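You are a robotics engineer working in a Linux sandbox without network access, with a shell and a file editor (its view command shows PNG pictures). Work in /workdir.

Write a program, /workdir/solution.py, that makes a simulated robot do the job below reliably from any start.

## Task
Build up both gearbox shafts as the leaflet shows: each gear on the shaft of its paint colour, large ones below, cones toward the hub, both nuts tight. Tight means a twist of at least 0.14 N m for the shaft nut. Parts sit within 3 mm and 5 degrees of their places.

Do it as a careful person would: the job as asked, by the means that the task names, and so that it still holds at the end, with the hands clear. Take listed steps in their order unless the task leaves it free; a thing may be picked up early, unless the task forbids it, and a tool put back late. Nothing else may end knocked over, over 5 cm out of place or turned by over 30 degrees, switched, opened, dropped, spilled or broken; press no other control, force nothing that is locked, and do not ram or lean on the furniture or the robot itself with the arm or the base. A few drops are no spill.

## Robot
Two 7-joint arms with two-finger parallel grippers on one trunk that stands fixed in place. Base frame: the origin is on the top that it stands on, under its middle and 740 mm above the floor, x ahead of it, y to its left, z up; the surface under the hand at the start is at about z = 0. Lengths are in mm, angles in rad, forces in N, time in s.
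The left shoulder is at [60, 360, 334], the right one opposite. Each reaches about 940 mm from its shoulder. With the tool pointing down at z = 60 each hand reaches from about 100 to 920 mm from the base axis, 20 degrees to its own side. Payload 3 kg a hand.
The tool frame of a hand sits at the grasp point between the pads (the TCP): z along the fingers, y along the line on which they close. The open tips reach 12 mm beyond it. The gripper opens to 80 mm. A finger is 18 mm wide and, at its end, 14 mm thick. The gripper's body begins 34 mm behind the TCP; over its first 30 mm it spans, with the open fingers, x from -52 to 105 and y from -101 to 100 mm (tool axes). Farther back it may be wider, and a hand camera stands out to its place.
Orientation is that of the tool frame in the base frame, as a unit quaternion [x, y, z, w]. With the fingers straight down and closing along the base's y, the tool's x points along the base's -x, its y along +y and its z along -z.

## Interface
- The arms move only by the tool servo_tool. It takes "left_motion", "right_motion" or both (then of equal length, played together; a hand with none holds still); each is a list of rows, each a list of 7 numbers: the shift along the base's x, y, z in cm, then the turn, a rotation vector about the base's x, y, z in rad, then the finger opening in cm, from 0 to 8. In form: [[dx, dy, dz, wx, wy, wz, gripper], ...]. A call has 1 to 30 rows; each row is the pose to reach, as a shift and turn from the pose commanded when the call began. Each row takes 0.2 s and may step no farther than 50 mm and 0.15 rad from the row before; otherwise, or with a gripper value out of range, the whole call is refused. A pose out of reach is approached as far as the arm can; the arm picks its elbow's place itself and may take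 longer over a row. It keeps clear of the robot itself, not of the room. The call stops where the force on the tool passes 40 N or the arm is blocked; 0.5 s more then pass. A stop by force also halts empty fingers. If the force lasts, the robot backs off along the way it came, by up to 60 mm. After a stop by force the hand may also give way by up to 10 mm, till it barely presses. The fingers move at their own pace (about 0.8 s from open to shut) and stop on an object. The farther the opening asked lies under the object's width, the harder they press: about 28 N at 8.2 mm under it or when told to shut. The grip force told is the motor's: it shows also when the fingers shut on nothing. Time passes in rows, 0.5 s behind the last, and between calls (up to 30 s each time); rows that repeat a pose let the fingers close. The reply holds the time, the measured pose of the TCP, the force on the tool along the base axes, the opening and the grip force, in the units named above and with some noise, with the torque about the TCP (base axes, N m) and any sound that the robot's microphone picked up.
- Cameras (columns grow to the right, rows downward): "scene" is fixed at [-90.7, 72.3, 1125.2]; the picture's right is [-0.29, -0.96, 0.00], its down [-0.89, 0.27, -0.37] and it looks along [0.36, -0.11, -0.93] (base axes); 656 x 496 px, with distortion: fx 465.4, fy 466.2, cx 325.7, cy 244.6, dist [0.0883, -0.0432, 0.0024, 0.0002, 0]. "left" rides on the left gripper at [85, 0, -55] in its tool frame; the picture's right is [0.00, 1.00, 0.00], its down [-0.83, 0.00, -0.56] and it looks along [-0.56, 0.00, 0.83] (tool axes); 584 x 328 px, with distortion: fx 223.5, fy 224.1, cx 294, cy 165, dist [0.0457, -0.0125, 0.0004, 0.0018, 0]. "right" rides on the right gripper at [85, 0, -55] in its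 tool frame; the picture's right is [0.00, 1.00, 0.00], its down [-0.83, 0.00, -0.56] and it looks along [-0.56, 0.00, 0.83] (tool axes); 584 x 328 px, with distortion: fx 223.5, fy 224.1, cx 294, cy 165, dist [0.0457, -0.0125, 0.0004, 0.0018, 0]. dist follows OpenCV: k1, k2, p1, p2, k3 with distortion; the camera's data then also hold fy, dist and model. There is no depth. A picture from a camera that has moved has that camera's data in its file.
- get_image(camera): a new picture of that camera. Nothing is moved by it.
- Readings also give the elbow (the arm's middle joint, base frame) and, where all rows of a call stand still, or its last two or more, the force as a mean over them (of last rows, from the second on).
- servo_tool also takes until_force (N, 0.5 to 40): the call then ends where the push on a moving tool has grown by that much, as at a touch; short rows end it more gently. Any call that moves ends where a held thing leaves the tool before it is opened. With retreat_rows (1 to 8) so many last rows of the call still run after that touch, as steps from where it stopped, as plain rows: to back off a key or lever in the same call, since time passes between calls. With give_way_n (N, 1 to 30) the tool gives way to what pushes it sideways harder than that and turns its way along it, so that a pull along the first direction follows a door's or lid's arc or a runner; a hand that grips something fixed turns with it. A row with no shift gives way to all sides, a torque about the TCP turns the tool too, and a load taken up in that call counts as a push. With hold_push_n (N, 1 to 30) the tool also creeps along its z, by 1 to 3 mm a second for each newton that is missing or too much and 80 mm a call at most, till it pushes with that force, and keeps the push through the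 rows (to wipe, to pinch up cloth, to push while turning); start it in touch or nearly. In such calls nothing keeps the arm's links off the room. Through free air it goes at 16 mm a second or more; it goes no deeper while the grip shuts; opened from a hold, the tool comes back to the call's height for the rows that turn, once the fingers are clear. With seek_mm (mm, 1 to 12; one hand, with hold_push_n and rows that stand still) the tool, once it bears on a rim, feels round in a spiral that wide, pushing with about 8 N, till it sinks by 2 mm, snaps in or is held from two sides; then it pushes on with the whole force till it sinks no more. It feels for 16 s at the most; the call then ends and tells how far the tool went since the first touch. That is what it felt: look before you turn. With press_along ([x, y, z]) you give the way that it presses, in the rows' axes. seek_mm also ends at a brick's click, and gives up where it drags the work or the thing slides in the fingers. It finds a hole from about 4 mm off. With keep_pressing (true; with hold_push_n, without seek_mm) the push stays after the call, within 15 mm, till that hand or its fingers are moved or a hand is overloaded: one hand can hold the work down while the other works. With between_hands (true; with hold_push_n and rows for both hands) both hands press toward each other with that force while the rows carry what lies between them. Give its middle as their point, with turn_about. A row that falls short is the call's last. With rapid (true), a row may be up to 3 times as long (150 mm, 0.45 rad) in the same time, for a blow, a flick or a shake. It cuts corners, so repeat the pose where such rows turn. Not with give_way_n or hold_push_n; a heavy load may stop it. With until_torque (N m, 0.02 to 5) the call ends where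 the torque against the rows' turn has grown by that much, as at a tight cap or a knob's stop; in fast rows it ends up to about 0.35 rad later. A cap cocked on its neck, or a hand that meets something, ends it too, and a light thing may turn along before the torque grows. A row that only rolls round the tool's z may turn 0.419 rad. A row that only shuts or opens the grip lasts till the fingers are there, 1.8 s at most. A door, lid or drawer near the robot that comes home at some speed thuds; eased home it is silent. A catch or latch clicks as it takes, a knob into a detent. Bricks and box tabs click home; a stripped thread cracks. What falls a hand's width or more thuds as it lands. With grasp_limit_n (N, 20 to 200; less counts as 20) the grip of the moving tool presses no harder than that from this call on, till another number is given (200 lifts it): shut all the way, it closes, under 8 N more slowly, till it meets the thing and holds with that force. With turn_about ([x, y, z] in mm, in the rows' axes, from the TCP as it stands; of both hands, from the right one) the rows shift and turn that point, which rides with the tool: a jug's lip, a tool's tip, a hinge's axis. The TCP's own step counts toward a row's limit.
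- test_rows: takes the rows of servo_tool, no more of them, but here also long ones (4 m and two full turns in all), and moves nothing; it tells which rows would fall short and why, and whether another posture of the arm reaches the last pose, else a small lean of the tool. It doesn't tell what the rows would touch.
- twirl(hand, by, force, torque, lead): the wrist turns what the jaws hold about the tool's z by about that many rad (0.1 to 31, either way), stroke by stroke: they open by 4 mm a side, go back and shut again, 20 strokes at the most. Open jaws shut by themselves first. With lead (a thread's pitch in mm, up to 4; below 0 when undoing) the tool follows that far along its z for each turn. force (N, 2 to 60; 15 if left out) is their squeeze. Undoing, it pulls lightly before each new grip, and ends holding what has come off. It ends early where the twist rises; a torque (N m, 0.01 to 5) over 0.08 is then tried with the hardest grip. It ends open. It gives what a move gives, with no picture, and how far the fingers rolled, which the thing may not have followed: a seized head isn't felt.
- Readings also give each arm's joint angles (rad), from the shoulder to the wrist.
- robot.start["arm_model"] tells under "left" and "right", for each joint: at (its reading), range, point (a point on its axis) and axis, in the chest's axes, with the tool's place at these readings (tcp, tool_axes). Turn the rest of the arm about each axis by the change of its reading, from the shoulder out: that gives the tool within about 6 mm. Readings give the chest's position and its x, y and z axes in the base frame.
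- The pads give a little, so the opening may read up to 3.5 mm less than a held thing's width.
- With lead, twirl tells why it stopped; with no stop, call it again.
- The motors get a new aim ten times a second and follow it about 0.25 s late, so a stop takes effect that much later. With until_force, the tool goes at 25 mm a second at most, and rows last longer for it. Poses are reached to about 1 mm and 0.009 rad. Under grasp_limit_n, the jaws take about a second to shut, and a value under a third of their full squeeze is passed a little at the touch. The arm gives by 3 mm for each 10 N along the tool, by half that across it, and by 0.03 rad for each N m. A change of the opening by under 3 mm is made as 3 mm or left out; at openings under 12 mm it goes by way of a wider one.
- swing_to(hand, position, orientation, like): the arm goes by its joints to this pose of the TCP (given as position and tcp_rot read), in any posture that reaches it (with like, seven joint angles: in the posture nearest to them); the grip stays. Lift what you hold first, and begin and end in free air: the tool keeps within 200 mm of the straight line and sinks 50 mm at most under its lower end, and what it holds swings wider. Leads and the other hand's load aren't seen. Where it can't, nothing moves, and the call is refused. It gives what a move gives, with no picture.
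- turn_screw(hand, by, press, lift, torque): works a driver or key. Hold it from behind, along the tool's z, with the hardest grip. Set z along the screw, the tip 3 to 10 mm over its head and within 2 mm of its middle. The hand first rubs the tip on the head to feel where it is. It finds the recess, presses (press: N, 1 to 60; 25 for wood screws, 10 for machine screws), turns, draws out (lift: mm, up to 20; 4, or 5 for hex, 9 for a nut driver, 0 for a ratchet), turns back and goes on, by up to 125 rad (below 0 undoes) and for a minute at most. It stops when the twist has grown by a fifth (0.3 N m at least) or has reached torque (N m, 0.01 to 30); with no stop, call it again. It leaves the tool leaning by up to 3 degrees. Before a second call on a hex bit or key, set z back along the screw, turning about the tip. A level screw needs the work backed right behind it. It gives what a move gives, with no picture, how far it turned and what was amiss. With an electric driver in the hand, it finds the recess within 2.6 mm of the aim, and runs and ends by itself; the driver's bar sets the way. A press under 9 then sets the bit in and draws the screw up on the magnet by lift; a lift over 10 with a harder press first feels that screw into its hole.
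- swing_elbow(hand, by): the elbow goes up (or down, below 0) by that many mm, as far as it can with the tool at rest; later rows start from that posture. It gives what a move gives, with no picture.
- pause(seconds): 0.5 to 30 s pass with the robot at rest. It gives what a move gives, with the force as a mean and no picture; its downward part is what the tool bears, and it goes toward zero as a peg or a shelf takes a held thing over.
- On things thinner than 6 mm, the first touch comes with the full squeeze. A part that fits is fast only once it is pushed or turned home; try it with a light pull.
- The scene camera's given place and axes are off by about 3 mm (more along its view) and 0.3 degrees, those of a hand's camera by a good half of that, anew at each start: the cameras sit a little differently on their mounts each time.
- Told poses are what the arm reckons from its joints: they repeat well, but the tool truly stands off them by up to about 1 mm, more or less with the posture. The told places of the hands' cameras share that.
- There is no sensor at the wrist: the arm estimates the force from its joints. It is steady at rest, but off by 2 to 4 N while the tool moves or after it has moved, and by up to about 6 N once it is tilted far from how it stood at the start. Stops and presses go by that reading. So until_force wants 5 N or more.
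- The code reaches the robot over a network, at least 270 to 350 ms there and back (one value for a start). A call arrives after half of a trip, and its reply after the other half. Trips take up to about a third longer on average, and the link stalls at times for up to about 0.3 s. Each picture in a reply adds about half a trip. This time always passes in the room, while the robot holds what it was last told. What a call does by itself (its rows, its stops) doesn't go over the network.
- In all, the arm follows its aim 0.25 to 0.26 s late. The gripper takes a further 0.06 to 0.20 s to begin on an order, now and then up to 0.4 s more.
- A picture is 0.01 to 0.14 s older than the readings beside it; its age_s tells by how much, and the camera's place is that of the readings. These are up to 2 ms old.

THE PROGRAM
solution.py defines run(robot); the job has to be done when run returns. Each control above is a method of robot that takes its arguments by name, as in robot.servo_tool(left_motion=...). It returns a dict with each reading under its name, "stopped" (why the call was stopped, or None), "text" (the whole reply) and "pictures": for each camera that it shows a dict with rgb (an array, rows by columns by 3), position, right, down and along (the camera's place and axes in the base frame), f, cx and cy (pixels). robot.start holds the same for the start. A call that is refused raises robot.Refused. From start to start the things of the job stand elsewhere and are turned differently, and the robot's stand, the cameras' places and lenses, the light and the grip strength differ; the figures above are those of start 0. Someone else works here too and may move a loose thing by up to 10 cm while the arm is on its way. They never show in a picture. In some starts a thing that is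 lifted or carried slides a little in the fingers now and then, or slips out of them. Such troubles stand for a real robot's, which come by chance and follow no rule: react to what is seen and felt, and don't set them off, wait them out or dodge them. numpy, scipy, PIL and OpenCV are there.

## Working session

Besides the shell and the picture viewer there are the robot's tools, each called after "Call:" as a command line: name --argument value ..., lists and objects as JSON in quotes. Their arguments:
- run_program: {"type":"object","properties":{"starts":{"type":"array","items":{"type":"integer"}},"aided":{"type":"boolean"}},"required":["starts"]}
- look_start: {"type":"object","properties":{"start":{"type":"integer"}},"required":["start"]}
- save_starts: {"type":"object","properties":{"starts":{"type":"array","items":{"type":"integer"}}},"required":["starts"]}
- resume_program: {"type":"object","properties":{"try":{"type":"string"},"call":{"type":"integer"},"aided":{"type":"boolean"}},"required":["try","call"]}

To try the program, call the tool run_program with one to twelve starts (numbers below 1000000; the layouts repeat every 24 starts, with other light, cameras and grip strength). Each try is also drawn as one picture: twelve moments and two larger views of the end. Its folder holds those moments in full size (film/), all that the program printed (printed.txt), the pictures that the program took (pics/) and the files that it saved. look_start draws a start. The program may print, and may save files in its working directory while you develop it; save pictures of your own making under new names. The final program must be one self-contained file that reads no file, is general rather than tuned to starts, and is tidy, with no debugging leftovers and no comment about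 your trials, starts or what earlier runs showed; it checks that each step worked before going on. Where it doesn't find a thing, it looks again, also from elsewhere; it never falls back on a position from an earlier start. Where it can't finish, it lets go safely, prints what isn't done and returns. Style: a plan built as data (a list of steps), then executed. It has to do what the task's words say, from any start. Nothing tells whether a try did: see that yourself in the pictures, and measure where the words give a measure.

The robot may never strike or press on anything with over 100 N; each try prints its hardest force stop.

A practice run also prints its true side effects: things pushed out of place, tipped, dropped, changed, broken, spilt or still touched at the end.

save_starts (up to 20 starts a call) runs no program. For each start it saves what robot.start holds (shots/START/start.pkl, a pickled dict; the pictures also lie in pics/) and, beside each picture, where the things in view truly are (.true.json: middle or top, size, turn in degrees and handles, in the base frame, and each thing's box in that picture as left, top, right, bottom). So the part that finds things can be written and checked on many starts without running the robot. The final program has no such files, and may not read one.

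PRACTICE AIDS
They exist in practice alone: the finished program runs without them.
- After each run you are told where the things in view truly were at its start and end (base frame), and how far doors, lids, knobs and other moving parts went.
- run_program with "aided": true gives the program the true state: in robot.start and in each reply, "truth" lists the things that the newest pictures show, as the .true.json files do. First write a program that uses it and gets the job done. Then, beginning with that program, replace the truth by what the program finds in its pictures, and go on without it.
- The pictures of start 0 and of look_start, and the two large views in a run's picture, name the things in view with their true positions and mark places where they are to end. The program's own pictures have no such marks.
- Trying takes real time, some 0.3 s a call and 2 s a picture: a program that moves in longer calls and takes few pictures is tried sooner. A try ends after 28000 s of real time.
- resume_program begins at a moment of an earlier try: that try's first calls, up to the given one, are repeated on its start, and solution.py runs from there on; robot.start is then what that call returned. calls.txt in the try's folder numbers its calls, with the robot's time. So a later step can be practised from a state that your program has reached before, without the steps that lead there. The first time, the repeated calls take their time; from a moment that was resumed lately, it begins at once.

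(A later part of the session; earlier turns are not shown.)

View /workdir/dev/m0.png

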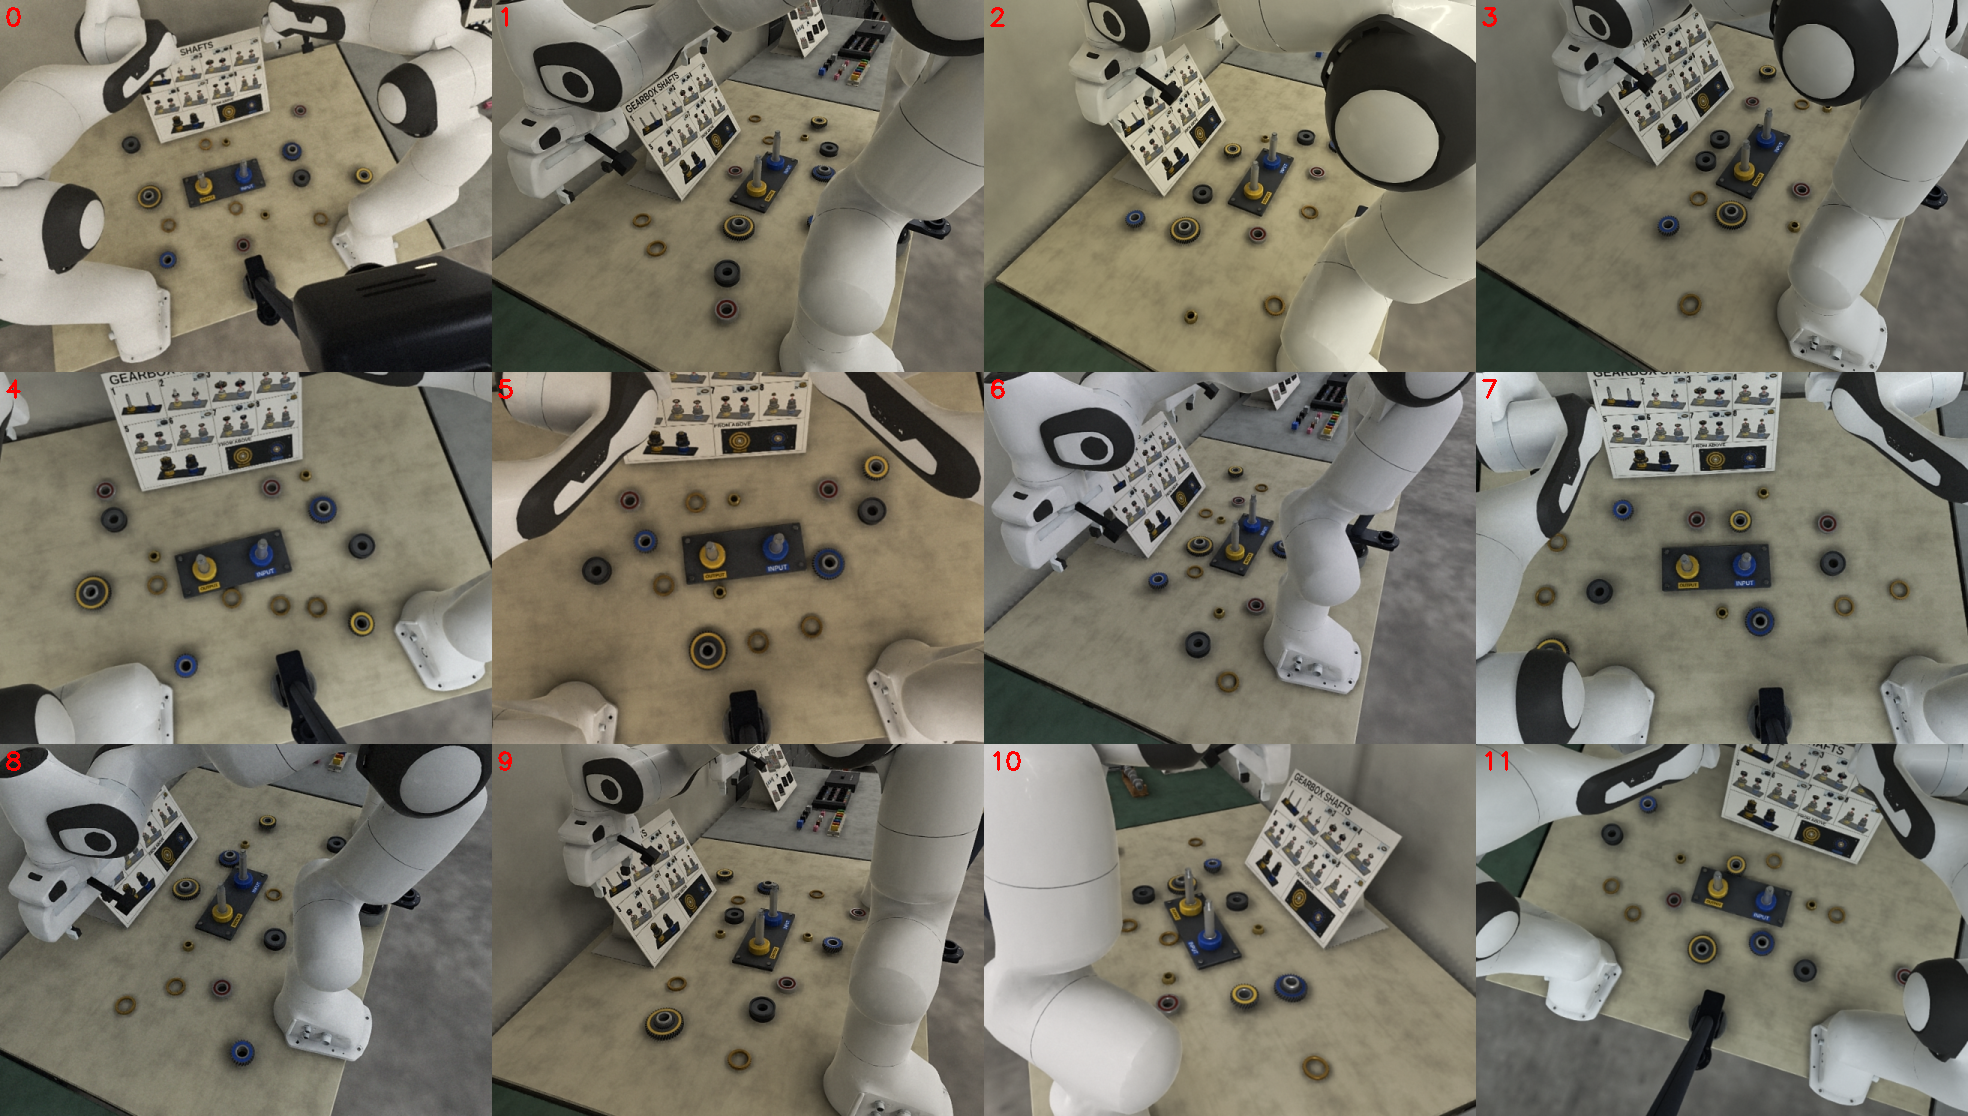

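View /workdir/dev/m1.png

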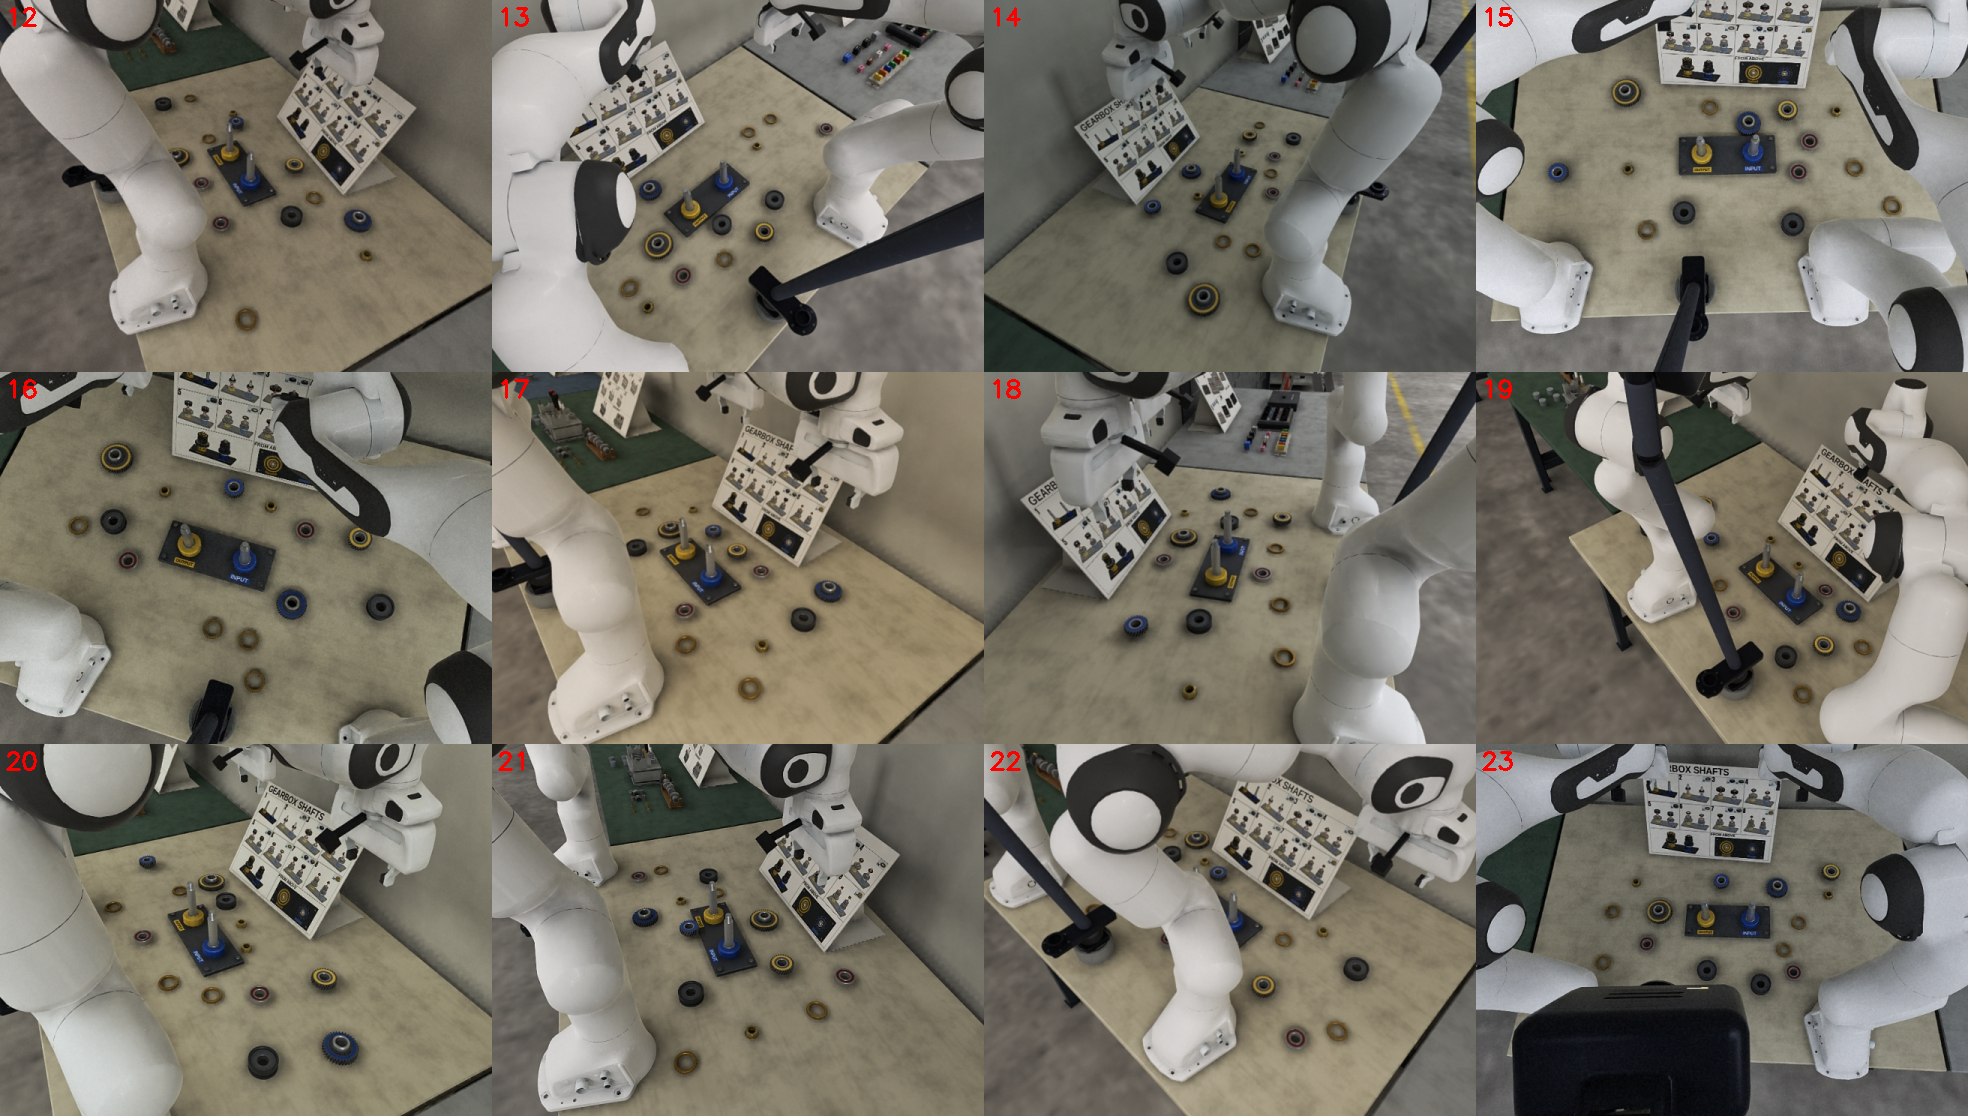

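```bash
cd /workdir; cat > dev/tab.py <<'E'
import json,collections,numpy as np
import cv2
L={}
for s in range(40):
    for c in ['scene','left','right']:
        for t in json.load(open(f'shots/{s}/pics/000_{c}.true.json'))['things']:
            d=L.setdefault(s%24,[])
            if not any(x['name']==t['name'] and np.hypot(*(np.array(x['centre'])-t['centre'])[:2])<5 for x in d): d.append(t)
sz=collections.defaultdict(collections.Counter)
for s,d in L.items():
    for t in d: sz[t['name']][(tuple(t['size']),t['tilt'],tuple(t['foot_top_z']),tuple(k for k in t if k not in ('name','centre','size','yaw','tilt','foot_top_z','box')))]+=1
for k,v in sz.items(): print(k,dict(v))
print([len(L[s]) for s in range(24)])
P=np.array([t['centre'] for d in L.values() for t in d if t['name']!='leaflet'])
print(P.min(0),P.max(0))
for s,d in L.items():
    q=[t for t in d if t['name']!='leaflet']
    g=min((np.hypot(*(np.array(a['centre'])-b['centre'])[:2])-a['size'][0]/2-b['size'][0]/2,a['name'],b['name']) for a in q for b in q if a is not b)
    print(s,g)
json.dump(L,open('dev/layouts.json','w'))
im=np.full((1400,800,3),255,np.uint8)
for s,d in L.items():
    for t in d:
        if t['name']=='leaflet': continue
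        x,y,_=t['centre']; cv2.circle(im,(int(x),int(700-y)),int(t['size'][0]/2),(0,0,255) if 'gear' in t['name'] else (255,0,0),1)
for y in(360,-360): cv2.circle(im,(60,700-y),80,(0,0,0),2)
cv2.imwrite('dev/all.png',np.rot90(im))
E
python3 dev/tab.py
```

```text
ball bearing {((50.0, 50.0, 14.0), 0, (0.0, 14.0), ()): 47}
large yellow marked gear {((84.0, 84.0, 27.0), 0, (0.0, 27.0), ()): 24}
brass synchro ring {((48.0, 48.0, 8.0), 0, (0.0, 8.0), ()): 94}
synchro hub {((60.0, 60.0, 22.0), 0, (0.0, 22.0), ()): 48}
small yellow marked gear {((60.0, 60.0, 27.0), 0, (0.0, 27.0), ()): 24}
large blue marked gear {((72.0, 72.0, 27.0), 0, (0.0, 27.0), ()): 23}
small blue marked gear {((54.0, 54.0, 27.0), 0, (0.0, 27.0), ()): 24}
shaft nut {((31.0, 31.0, 13.0), 0, (0.0, 13.0), ()): 47}
leaflet {((420.0, 193.0, 265.0), 0, (0.0, 265.0), ()): 24}
[15, 14, 15, 15, 15, 15, 15, 15, 15, 15, 14, 15, 15, 15, 15, 15, 15, 14, 15, 14, 15, 15, 14, 15]
[  74. -600.    4.] [612. 616.  14.]
0 (np.float64(34.045904032787575), 'brass synchro ring', 'shaft nut')
1 (np.float64(36.2414379544733), 'ball bearing', 'synchro hub')
2 (np.float64(49.84903970253703), 'large blue marked gear', 'synchro hub')
3 (np.float64(36.23991392797629), 'brass synchro ring', 'large yellow marked gear')
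4 (np.float64(26.301906496711382), 'ball bearing', 'synchro hub')
5 (np.float64(39.689518004652825), 'small yellow marked gear', 'synchro hub')
6 (np.float64(27.440271884718243), 'brass synchro ring', 'shaft nut')
7 (np.float64(42.61163583744573), 'large blue marked gear', 'shaft nut')
8 (np.float64(34.813382508160345), 'large blue marked gear', 'shaft nut')
9 (np.float64(35.890050389064044), 'shaft nut', 'small blue marked gear')
10 (np.float64(36.991935064237495), 'ball bearing', 'shaft nut')
11 (np.float64(35.045288248151536), 'brass synchro ring', 'shaft nut')
12 (np.float64(30.875745311376562), 'shaft nut', 'small blue marked gear')
13 (np.float64(30.507142492748557), 'brass synchro ring', 'shaft nut')
14 (np.float64(42.005494339627646), 'ball bearing', 'brass synchro ring')
15 (np.float64(46.38464608017192), 'ball bearing', 'ball bearing')
16 (np.float64(34.3911760301898), 'brass synchro ring', 'synchro hub')
17 (np.float64(48.39245620450265), 'ball bearing', 'small yellow marked gear')
18 (np.float64(50.623133197204524), 'brass synchro ring', 'synchro hub')
19 (np.float64(31.005434622091755), 'ball bearing', 'large blue marked gear')
20 (np.float64(37.12128781197411), 'brass synchro ring', 'large yellow marked gear')
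21 (np.float64(31.081208782085696), 'ball bearing', 'brass synchro ring')
22 (np.float64(37.04127658827184), 'large yellow marked gear', 'synchro hub')
23 (np.float64(27.216796049164913), 'ball bearing', 'brass synchro ring')
```

View /workdir/dev/all.png

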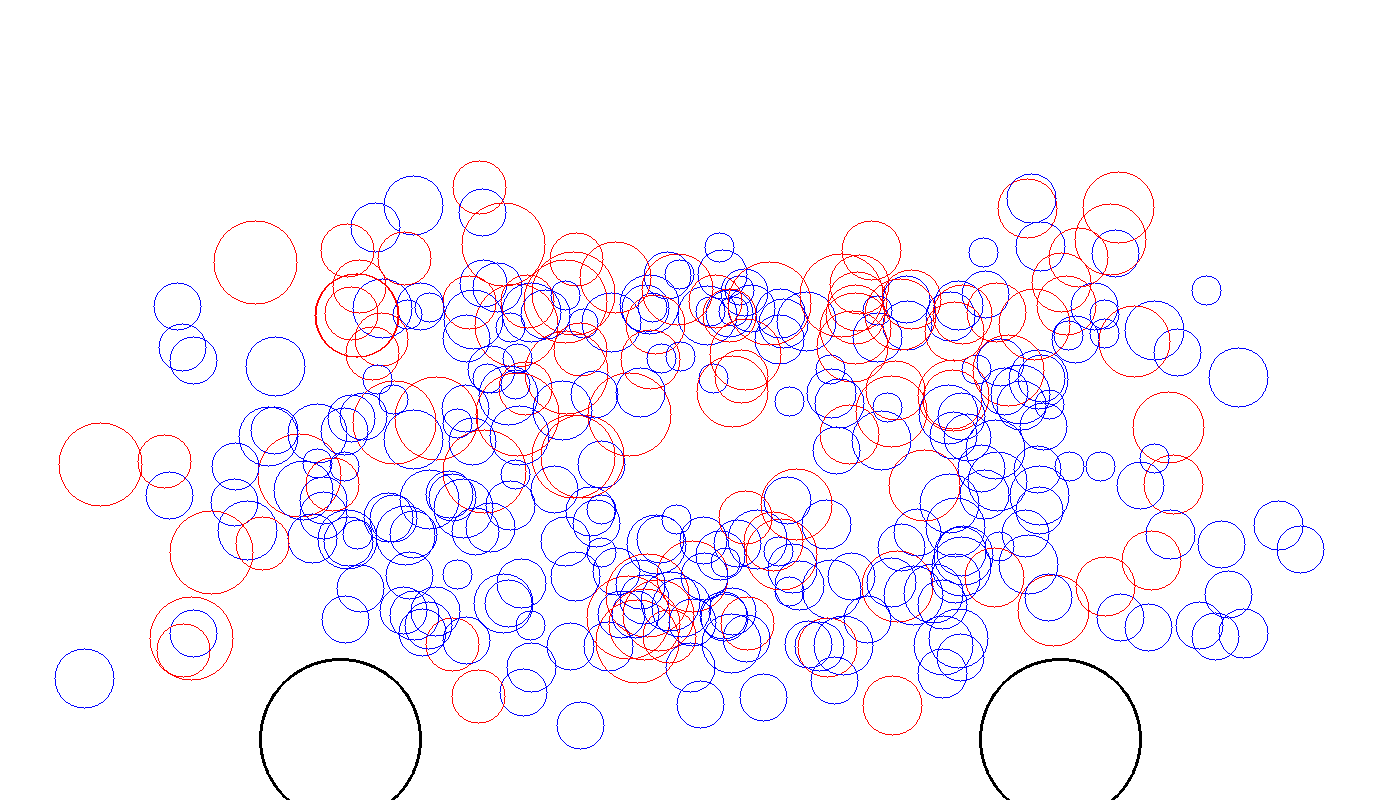

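```bash
cd /workdir; cat > dev/base.py <<'E'
import numpy as np, cv2, pickle, time
from scipy.spatial.transform import Rotation as Rot
DOWN=np.diag([-1.,1.,-1.])
def Rz(a): return Rot.from_rotvec([0,0,a]).as_matrix()
def Ry(a): return Rot.from_rotvec([0,a,0]).as_matrix()
def Rx(a): return Rot.from_rotvec([a,0,0]).as_matrix()
class X:
    def __init__(s,robot):
        s.r=robot; s.last=robot.start; s.grip={'left':8.,'right':8.}; s.n=0
    def pose(s,h):
        return np.array(s.last[h+'_position'],float), Rot.from_quat(s.last[h+'_tcp_rot']).as_matrix()
    def call(s,name,**k):
        r=getattr(s.r,name)(**k)
        if 'left_position' in r: s.last=r
        return r
    def move(s,h,p=None,R=None,g=None,step=40,hold=0,**k):
        p0,R0=s.pose(h)
        p=p0 if p is None else np.array(p,float); R=R0 if R is None else R
        if g is not None: s.grip[h]=g/10
        w=Rot.from_matrix(R@R0.T).as_rotvec(); d=p-p0
        n=int(max(1,np.ceil(np.linalg.norm(d)/step),np.ceil(np.linalg.norm(w)/0.14)))
        n=min(n,30-hold)
        rows=[[*map(float,d*i/n/10),*map(float,w*i/n),s.grip[h]] for i in range(1,n+1)]
        rows+=[rows[-1]]*hold
        r=s.call('servo_tool',**{h+'_motion':rows},**k)
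        print('move',h,np.round(p,1),'->',r[h+'_position'],r['stopped'],'F',r[h+'_ft_force'],'w',r[h+'_grip_width'],r[h+'_finger_force'],'t',r['t'],list(r['pictures']))
        return r
    def pic(s,c,name):
        r=s.r.get_image(camera=c); p=r['pictures'][c]
        cv2.imwrite(name+'.png',p['rgb'][:,:,::-1]); pickle.dump(p,open(name+'.pkl','wb'))
        return r
E
cat > dev/e1.py <<'E'
def run(robot):
    x=X(robot)
    print(dir(robot))
    t0=time.time()
    r=x.move('right',[450,-400,330]); print(r['text']); print(time.time()-t0)
    r=x.move('left',[450,148,364]); print(time.time()-t0)
    R=Ry(-np.radians(29))@DOWN
    n=np.array([-0.89,0,0.45]); up=np.array([0.45,0,0.89])
    o=np.array([580.5,-23,0]); side=np.array([-0.035,1,0])
    k=0
    for v,us in ((215,(140,40)),(130,(40,140)),(60,(110,))):
        for u in us:
            c=o+up*v+side*u+n*135
            x.move('left',c-R@np.array([85,0,-55]),R,hold=2)
            r=x.pic('left',f'leaf{k}'); k+=1
    print(r['text'],r.keys())
    x.move('left',[420,250,200],R)
    x.move('left',[420,350,300],DOWN)
    x.move('right',[430,-200,330],R)
    for v,us in ((215,(-140,-40)),(130,(-40,-140)),(60,(-110,))):
        for u in us:
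            c=o+up*v+side*u+n*135
            x.move('right',c-R@np.array([85,0,-55]),R,hold=2)
            r=x.pic('right',f'leaf{k}'); k+=1
    print(time.time()-t0)
E
cat dev/base.py dev/e1.py > solution.py
```

```text
(no output)
```

Call:
run_program --starts '[0]' --aided true

```text
start 0: the program ran to its end; ended at 36 s after 25 calls; force stops 0; side effects: none; picture: runs/004_start0/film.png
truly, at the start (base frame, mm): ball bearing middle [132.0, 10.0, 7.0], turned 157.0 degrees; large yellow marked gear middle [381.0, 264.0, 14.0], turned 29.0 degrees; brass synchro ring middle [268.0, 225.0, 4.0], turned 156.0 degrees; synchro hub middle [594.0, 287.0, 11.0], turned -64.0 degrees; brass synchro ring middle [524.0, 33.0, 4.0], turned 161.0 degrees; small yellow marked gear middle [239.0, -451.0, 14.0], turned -46.0 degrees; ball bearing middle [553.0, -340.0, 7.0], turned -122.0 degrees; large blue marked gear middle [404.0, -253.0, 14.0], turned 43.0 degrees; brass synchro ring middle [259.0, -3.0, 4.0], turned -120.0 degrees; synchro hub middle [296.0, -249.0, 11.0], turned 114.0 degrees; brass synchro ring middle [142.0, -260.0, 4.0], turned -113.0 degrees; small blue marked gear middle [155.0, 248.0, 14.0], turned -137.0 degrees; shaft nut middle [509.0, -39.0, 7.0], turned -142.0 degrees; shaft nut middle [208.0, -89.0, 7.0], turned -22.0 degrees; leaflet middle [677.0, -20.0, 133.0], turned -88.0 degrees
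truly, at the end (base frame, mm): ball bearing middle [132.0, 10.0, 7.0], turned 157.0 degrees; large yellow marked gear middle [381.0, 264.0, 14.0], turned 29.0 degrees; brass synchro ring middle [268.0, 225.0, 4.0], turned 156.0 degrees; synchro hub middle [594.0, 287.0, 11.0], turned -64.0 degrees; brass synchro ring middle [524.0, 33.0, 4.0], turned 161.0 degrees; small yellow marked gear middle [239.0, -451.0, 14.0], turned -46.0 degrees; large blue marked gear middle [404.0, -253.0, 14.0], turned 43.0 degrees; brass synchro ring middle [259.0, -3.0, 4.0], turned -120.0 degrees; synchro hub middle [296.0, -249.0, 11.0], turned 114.0 degrees; brass synchro ring middle [142.0, -260.0, 4.0], turned -113.0 degrees; small blue marked gear middle [155.0, 248.0, 14.0], turned -137.0 degrees; shaft nut middle [509.0, -39.0, 7.0], turned -142.0 degrees; shaft nut middle [208.0, -89.0, 7.0], turned -22.0 degrees; leaflet middle [677.0, -20.0, 133.0], turned -88.0 degrees
tatic_attributes__', '__str__', '__subclasshook__', '__weakref__', '_answer', '_n', 'start']
move right [ 450. -400.  330.] -> [450.7, -399.6, 329.6] None F [0.2, 1.0, -0.6] w 80.0 0.1 t 2.7 []
t: 2.7
left_position: [567.1, 148.8, 364.2]
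left_tcp_rot: [0.0, 1.0, 0.0, 0.0]
left_ft_force: [-0.4, -1.5, 0.7]
left_wrist_torque: [0.18, -0.05, 0.06]
left_grip_width: 80.0
left_finger_force: 0.1
left_joint angles: [0.3, -0.019, 0.094, 2.007, 0.002, 1.154, 0.394]
left_elbow: [131.0, 329.9, 651.1]
right_position: [450.7, -399.6, 329.6]
right_tcp_rot: [0.0, 1.0, 0.0, 0.0]
right_ft_force: [0.2, 1.0, -0.6]
right_wrist_torque: [0.01, 0.16, 0.03]
right_grip_width: 80.0
right_finger_force: 0.1
right_joint angles: [-0.026, -0.473, -0.07, 2.555, -0.037, 1.059, -0.072]
right_elbow: [-10.9, -364.1, 653.0]
right joints allow a turn about the tool's z of: [2.967, -4.363]
chest position: [-0.1, -0.1, 333.8]
chest axes: [[1.0, 0.0, 0.0], [0.0, 1.0, 0.0], [0.0, 0.0, 1.0]]
1.0375349521636963
move left [450. 148. 364.] -> [449.8, 148.3, 364.1] None F [-2.0, -1.1, 1.3] w 80.0 0.0 t 4.1 []
1.635995864868164
move left [653.2 117.  245.2] -> [653.2, 116.2, 245.1] None F [-2.5, -1.0, 1.2] w 80.0 0.0 t 6.6 []
move left [656.7  17.  245.2] -> [656.8, 17.6, 245.4] None F [-1.3, 0.7, -1.3] w 80.0 0.1 t 8.9 []
move left [618.5  17.  169.6] -> [618.0, 17.0, 169.8] None F [-1.2, 0.8, -1.3] w 80.0 0.0 t 11.3 []
move left [615.  117.  169.6] -> [615.5, 117.3, 169.5] None F [-3.6, -0.7, -2.0] w 80.0 0.1 t 13.6 []
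move left [584.5  87.  107.3] -> [584.3, 86.5, 107.5] None F [0.0, -0.6, -0.5] w 80.0 0.1 t 15.8 []
taken dict_keys(['stopped', 'text', 'taken', 'truth', 'pictures'])
move left [420. 250. 200.] -> [420.4, 250.2, 199.2] None F [-1.0, 0.5, -1.0] w 80.0 0.1 t 18.6 []
move left [420. 350. 300.] -> [419.0, 349.8, 300.0] None F [-0.1, -1.5, -1.3] w 80.0 0.1 t 20.4 []
move right [ 430. -200.  330.] -> [429.8, -199.7, 330.4] None F [-0.4, 0.6, -0.4] w 80.0 0.1 t 22.5 []
move right [ 663.  -163.   245.2] -> [662.2, -163.0, 244.9] None F [-1.3, -2.0, -0.8] w 80.0 0.0 t 25.9 []
move right [659.5 -63.  245.2] -> [659.7, -63.3, 244.9] None F [-0.6, 0.6, 1.3] w 80.0 0.1 t 28.2 []
move right [621.3 -63.  169.6] -> [621.2, -63.1, 170.4] None F [-0.2, 0.1, 0.9] w 80.0 0.0 t 30.6 []
move right [ 624.8 -163.   169.6] -> [625.4, -163.3, 169.3] None F [0.4, 0.3, 1.9] w 80.0 0.0 t 33.0 []
move right [ 592.2 -133.   107.3] -> [591.8, -132.6, 107.4] None F [-0.6, 0.1, 0.7] w 80.0 0.1 t 35.1 []
20.045679807662964
```

```bash
cd /workdir; ls -R runs/004_start0 | head -70; cat runs/004_start0/calls.txt | head -8; head -c 1500 runs/004_start0/printed.txt; cat > dev/leaf.py <<'E'
import pickle,numpy as np,cv2,glob
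def proj(p,P):
    d=P-p['position']; z=d@p['along']; x=d@p['right']/z; y=d@p['down']/z
    k1,k2,p1,p2,k3=p['dist']; r2=x*x+y*y; g=1+k1*r2+k2*r2*r2
    return (x*g+2*p1*x*y+p2*(r2+2*x*x))*p['f']+p['cx'],(y*g+p1*(r2+2*y*y)+2*p2*x*y)*p['fy']+p['cy']
import os
d=os.path.dirname(glob.glob('runs/004_start0/**/leaf0.pkl',recursive=True)[0])
for k in range(10):
    im=cv2.imread(f'{d}/leaf{k}.png')[::-1,::-1]
    cv2.imwrite(f'dev/leaf{k}.png',cv2.resize(im,None,fx=3,fy=3,interpolation=cv2.INTER_CUBIC))
E
python3 dev/leaf.py
```

```text
runs/004_start0:
calls.txt
film
film.png
leaf0.pkl
leaf0.png
leaf1.pkl
leaf1.png
leaf2.pkl
leaf2.png
leaf3.pkl
leaf3.png
leaf4.pkl
leaf4.png
leaf5.pkl
leaf5.png
leaf6.pkl
leaf6.png
leaf7.pkl
leaf7.png
leaf8.pkl
leaf8.png
leaf9.pkl
leaf9.png
pics
printed.txt
solution.py

runs/004_start0/film:
00_0s.png
01_7s.png
02_7s.png
03_12s.png
04_12s.png
05_19s.png
06_19s.png
07_26s.png
08_26s.png
09_31s.png
10_31s.png
11_36s.png

runs/004_start0/pics:
000_left.json
000_left.png
000_right.json
000_right.png
000_scene.json
000_scene.png
005_left.json
005_left.png
007_left.json
007_left.png
009_left.json
009_left.png
012_left.json
012_left.png
014_left.json
014_left.png
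021_right.json
021_right.png
023_right.json
023_right.png
025_right.json
025_right.png
028_right.json
028_right.png
030_right.json
030_right.png
1 2.7 s servo_tool
2 4.1 s servo_tool
3 6.6 s servo_tool
4 6.9 s get_image
5 8.9 s servo_tool
6 9.2 s get_image
7 11.3 s servo_tool
8 11.6 s get_image
['Refused', '__class__', '__copy__', '__deepcopy__', '__delattr__', '__dict__', '__dir__', '__doc__', '__eq__', '__firstlineno__', '__format__', '__ge__', '__getattr__', '__getattribute__', '__getstate__', '__gt__', '__hash__', '__init__', '__init_subclass__', '__le__', '__lt__', '__module__', '__ne__', '__new__', '__reduce__', '__reduce_ex__', '__repr__', '__setattr__', '__sizeof__', '__static_attributes__', '__str__', '__subclasshook__', '__weakref__', '_answer', '_n', 'start']
move right [ 450. -400.  330.] -> [450.7, -399.6, 329.6] None F [0.2, 1.0, -0.6] w 80.0 0.1 t 2.7 []
t: 2.7
left_position: [567.1, 148.8, 364.2]
left_tcp_rot: [0.0, 1.0, 0.0, 0.0]
left_ft_force: [-0.4, -1.5, 0.7]
left_wrist_torque: [0.18, -0.05, 0.06]
left_grip_width: 80.0
left_finger_force: 0.1
left_joint angles: [0.3, -0.019, 0.094, 2.007, 0.002, 1.154, 0.394]
left_elbow: [131.0, 329.9, 651.1]
right_position: [450.7, -399.6, 329.6]
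right_tcp_rot: [0.0, 1.0, 0.0, 0.0]
right_ft_force: [0.2, 1.0, -0.6]
right_wrist_torque: [0.01, 0.16, 0.03]
right_grip_width: 80.0
right_finger_force: 0.1
right_joint angles: [-0.026, -0.473, -0.07, 2.555, -0.037, 1.059, -0.072]
right_elbow: [-10.9, -364.1, 653.0]
right joints allow a turn about the tool's z of: [2.967, -4.363]
chest position: [-0.1, -0.1, 333.8]
chest axes: [[1.0, 0.0, 0.0], [0.0, 1.0, 0.0], [0.0, 0.0, 1.0]]
1.0375349521636963
move left [450. 148. 364.] -> [449.8, 148.3, 364.1] None F [-2.0, -1.1, 1.3] w 80.0 0.0 t 4.1 []
1.635995864868164
move left [65
```

View /workdir/dev/leaf1.png

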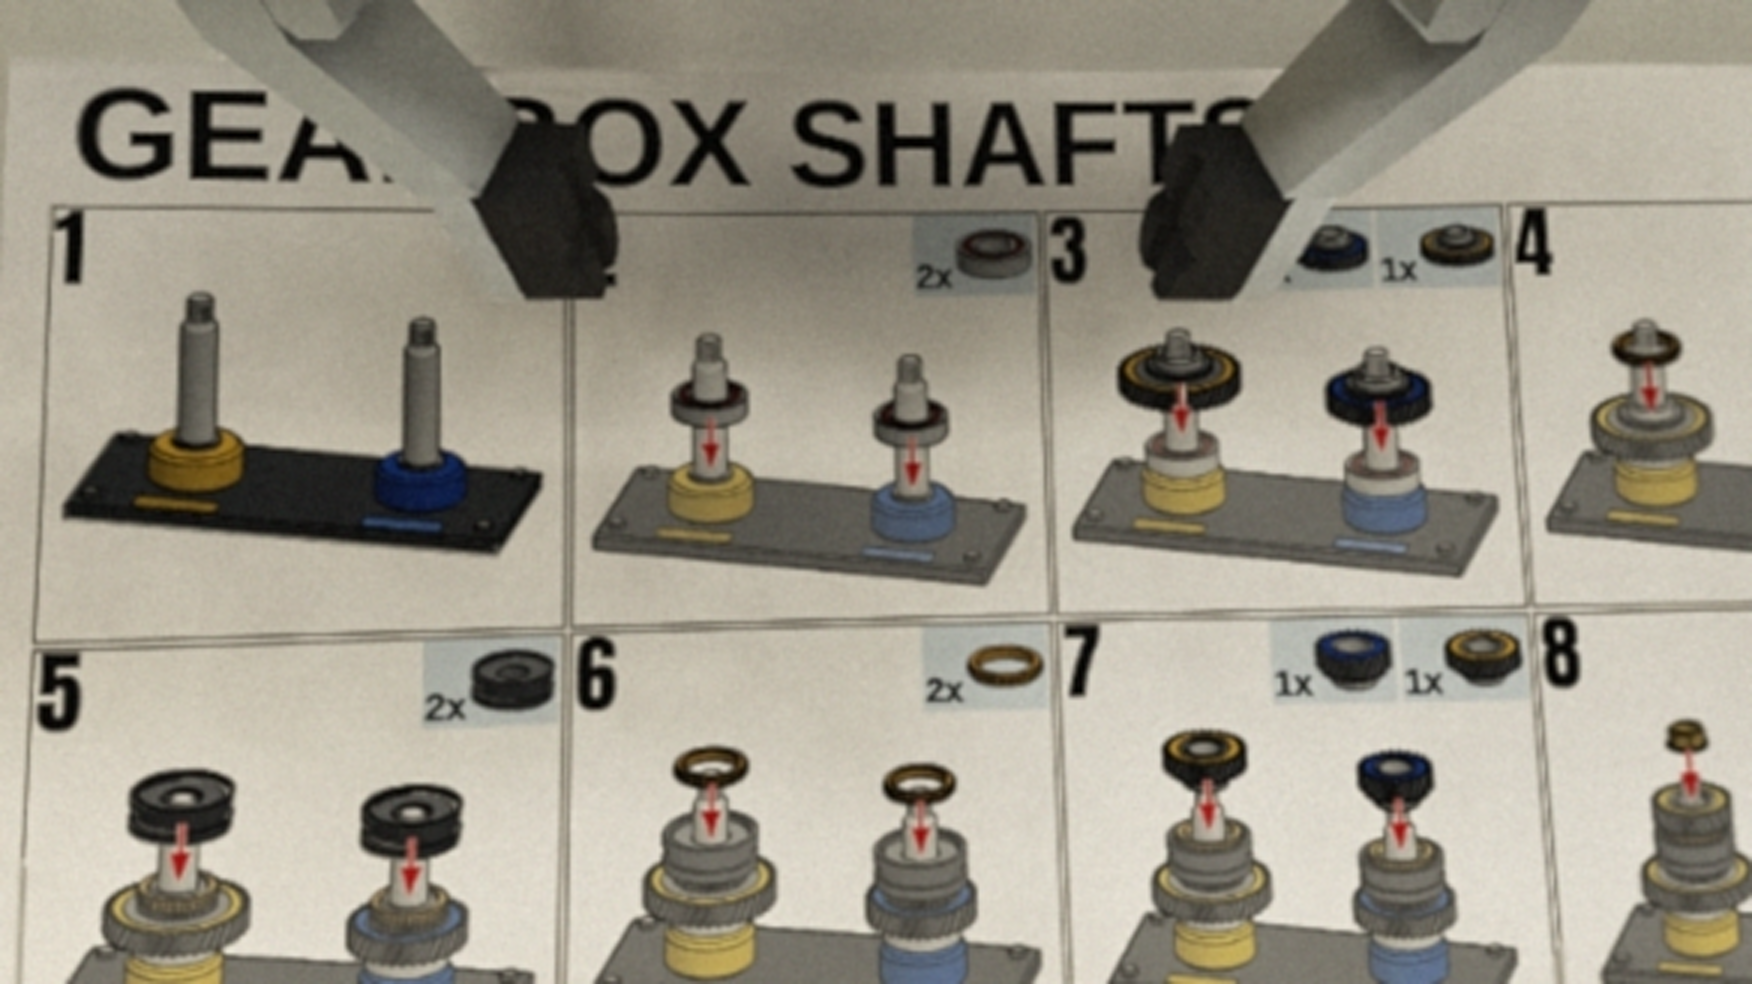

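View /workdir/dev/leaf7.png

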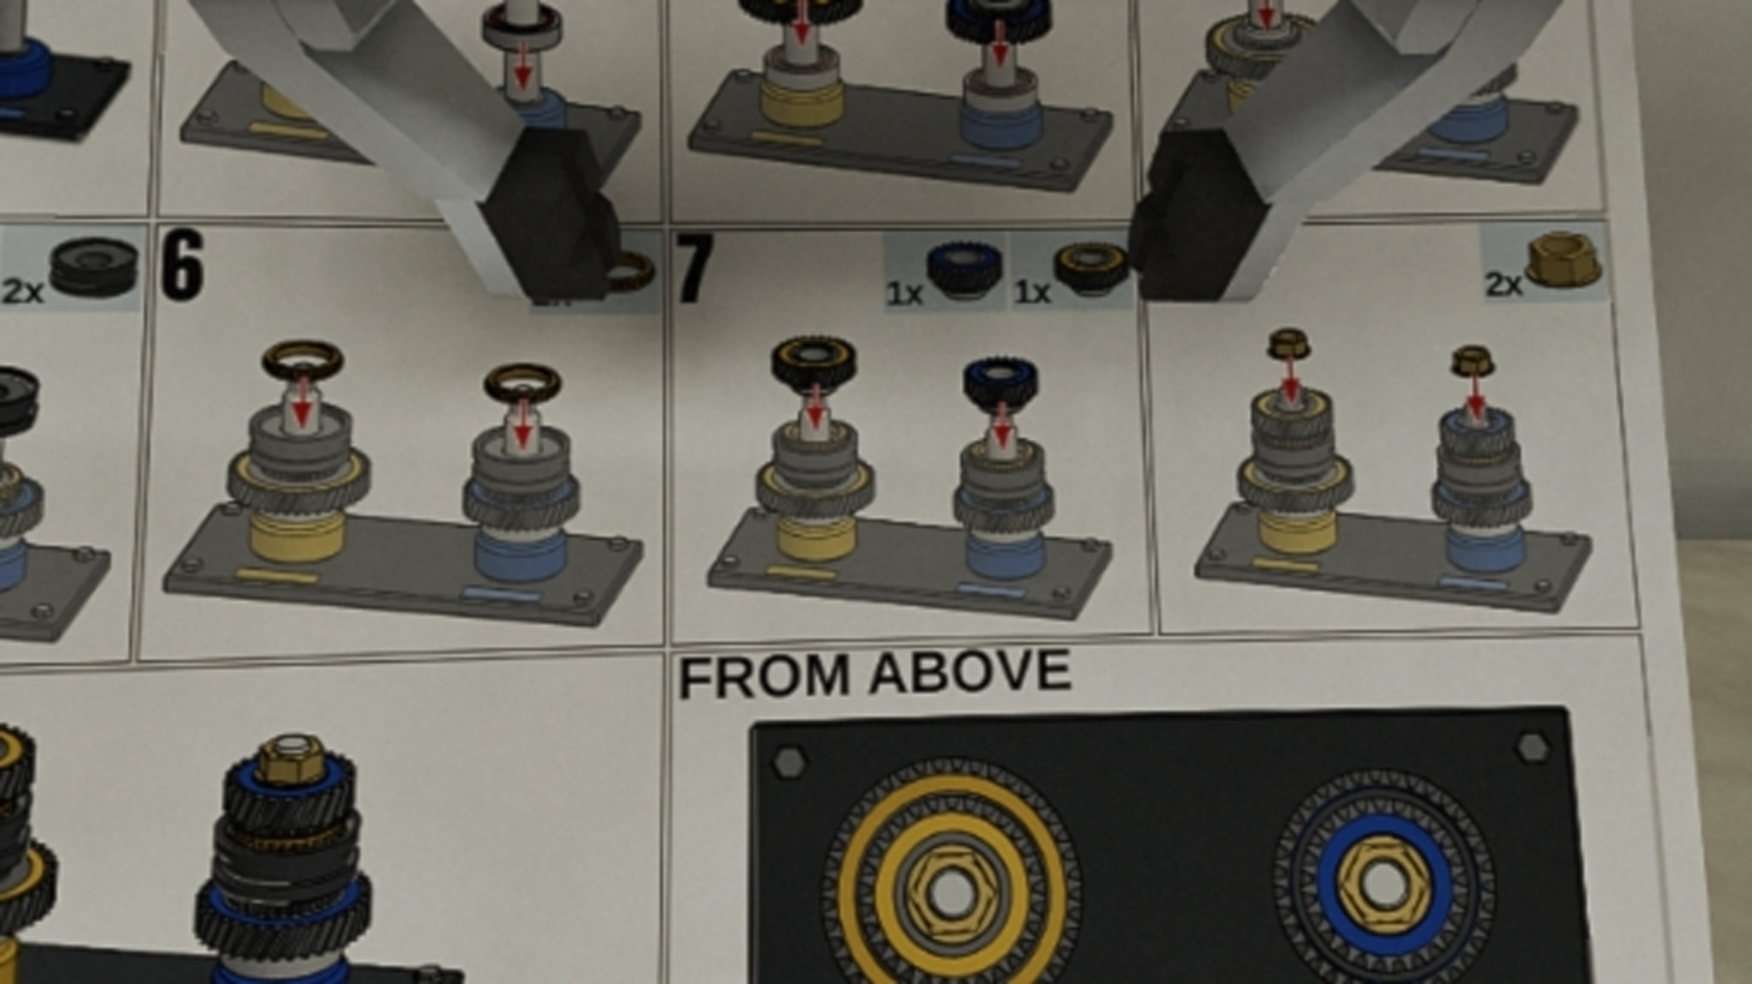

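```bash
cd /workdir; python3 -c "
import cv2,numpy as np
a=cv2.imread('runs/004_start0/leaf5.png')[::-1,::-1]
b=cv2.imread('runs/004_start0/leaf4.png')[::-1,::-1]
c=cv2.imread('runs/004_start0/leaf8.png')[::-1,::-1]
f=lambda i:cv2.resize(i,None,fx=4,fy=4,interpolation=cv2.INTER_CUBIC)
cv2.imwrite('dev/a.png',np.hstack([f(a[60:300,190:400]),f(b[60:300,150:430])]))
"
```

```text
(no output)
```

View /workdir/dev/a.png

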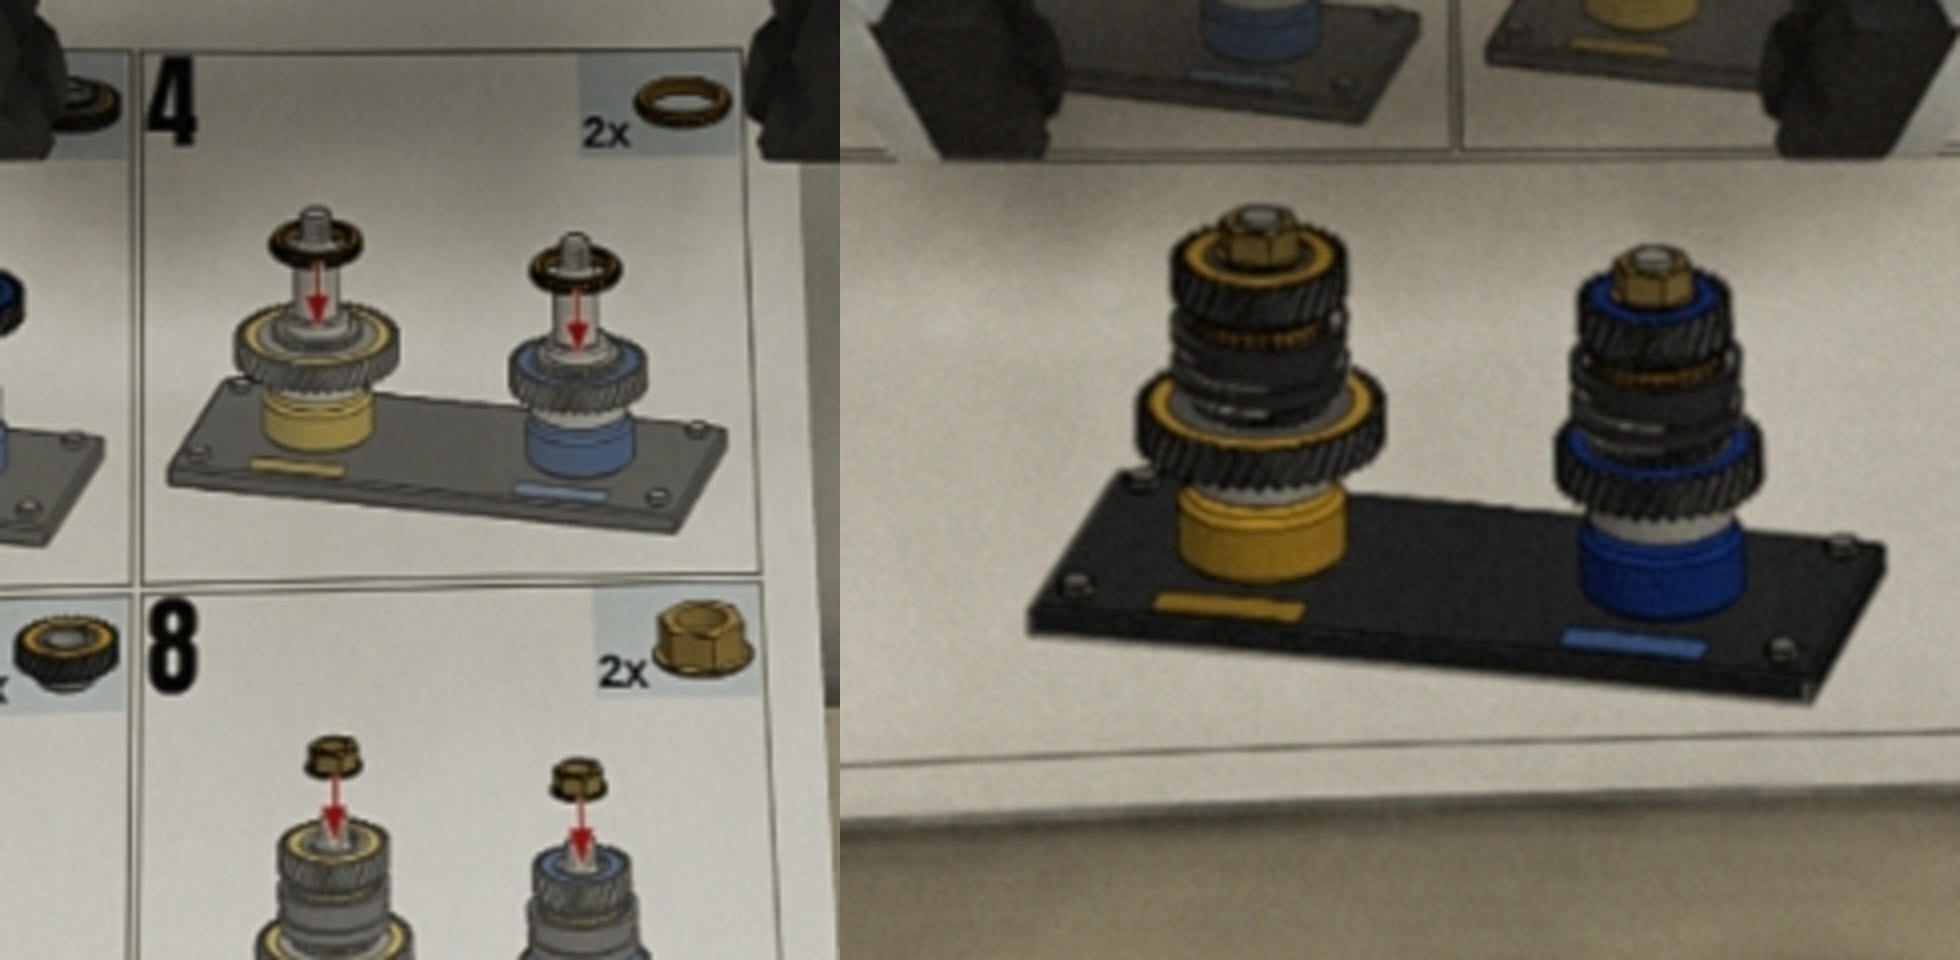

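```bash
cd /workdir; cat > dev/e2.py <<'E'
def run(robot):
    x=X(robot)
    T={'left':[('LY',381,264),('SB',155,248),('hub',594,287),('ring',268,225),('brg',132,10)],
       'right':[('SY',239,-451),('LB',404,-253),('nut',208,-89)]}
    x.move('right',[450,-400,330])
    x.move('left',[450,300,364])
    for h in T:
        for nm,px,py in T[h]:
            P=np.array([px,py,10.])
            yaw={'SB':-0.9,'brg':-0.9,'nut':0.9,'SY':-0.3,'ring':0.3}.get(nm,0)
            R=Rz(yaw)@Ry(np.radians(20))@DOWN
            # camera nearly above
            c=P+np.array([0,0,150.])
            pos=c-R@np.array([85,0,-55]); 
            x.move(h,[pos[0],pos[1],230],Rz(yaw)@DOWN)
            x.move(h,pos,R,hold=1); x.pic(h,nm+'_top')
            R=Rz(yaw)@DOWN
            x.move(h,P+[0,0,38],R,hold=1); x.pic(h,nm+'_mid')
            R=Rz(yaw)@Ry(-np.radians(25))@DOWN
            x.move(h,P+[0,0,45]+Rz(yaw)@[10,0,0],R,hold=1); x.pic(h,nm+'_side')
            x.move(h,P+[0,0,230],Rz(yaw)@DOWN)
        x.move(h,[400,400 if h=='left' else -400,300],DOWN)
    h='left'
    x.move(h,[400,20,260],DOWN,hold=1); x.pic(h,'plate0')
    x.move(h,[450,20,200],DOWN,hold=1); x.pic(h,'plate1')
    x.move(h,[330,20,220],Ry(-0.5)@DOWN,hold=1); x.pic(h,'plate2')
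    x.move(h,[400,20,260],DOWN)
E
cat dev/base.py dev/e2.py > solution.py
```

```text
(no output)
```

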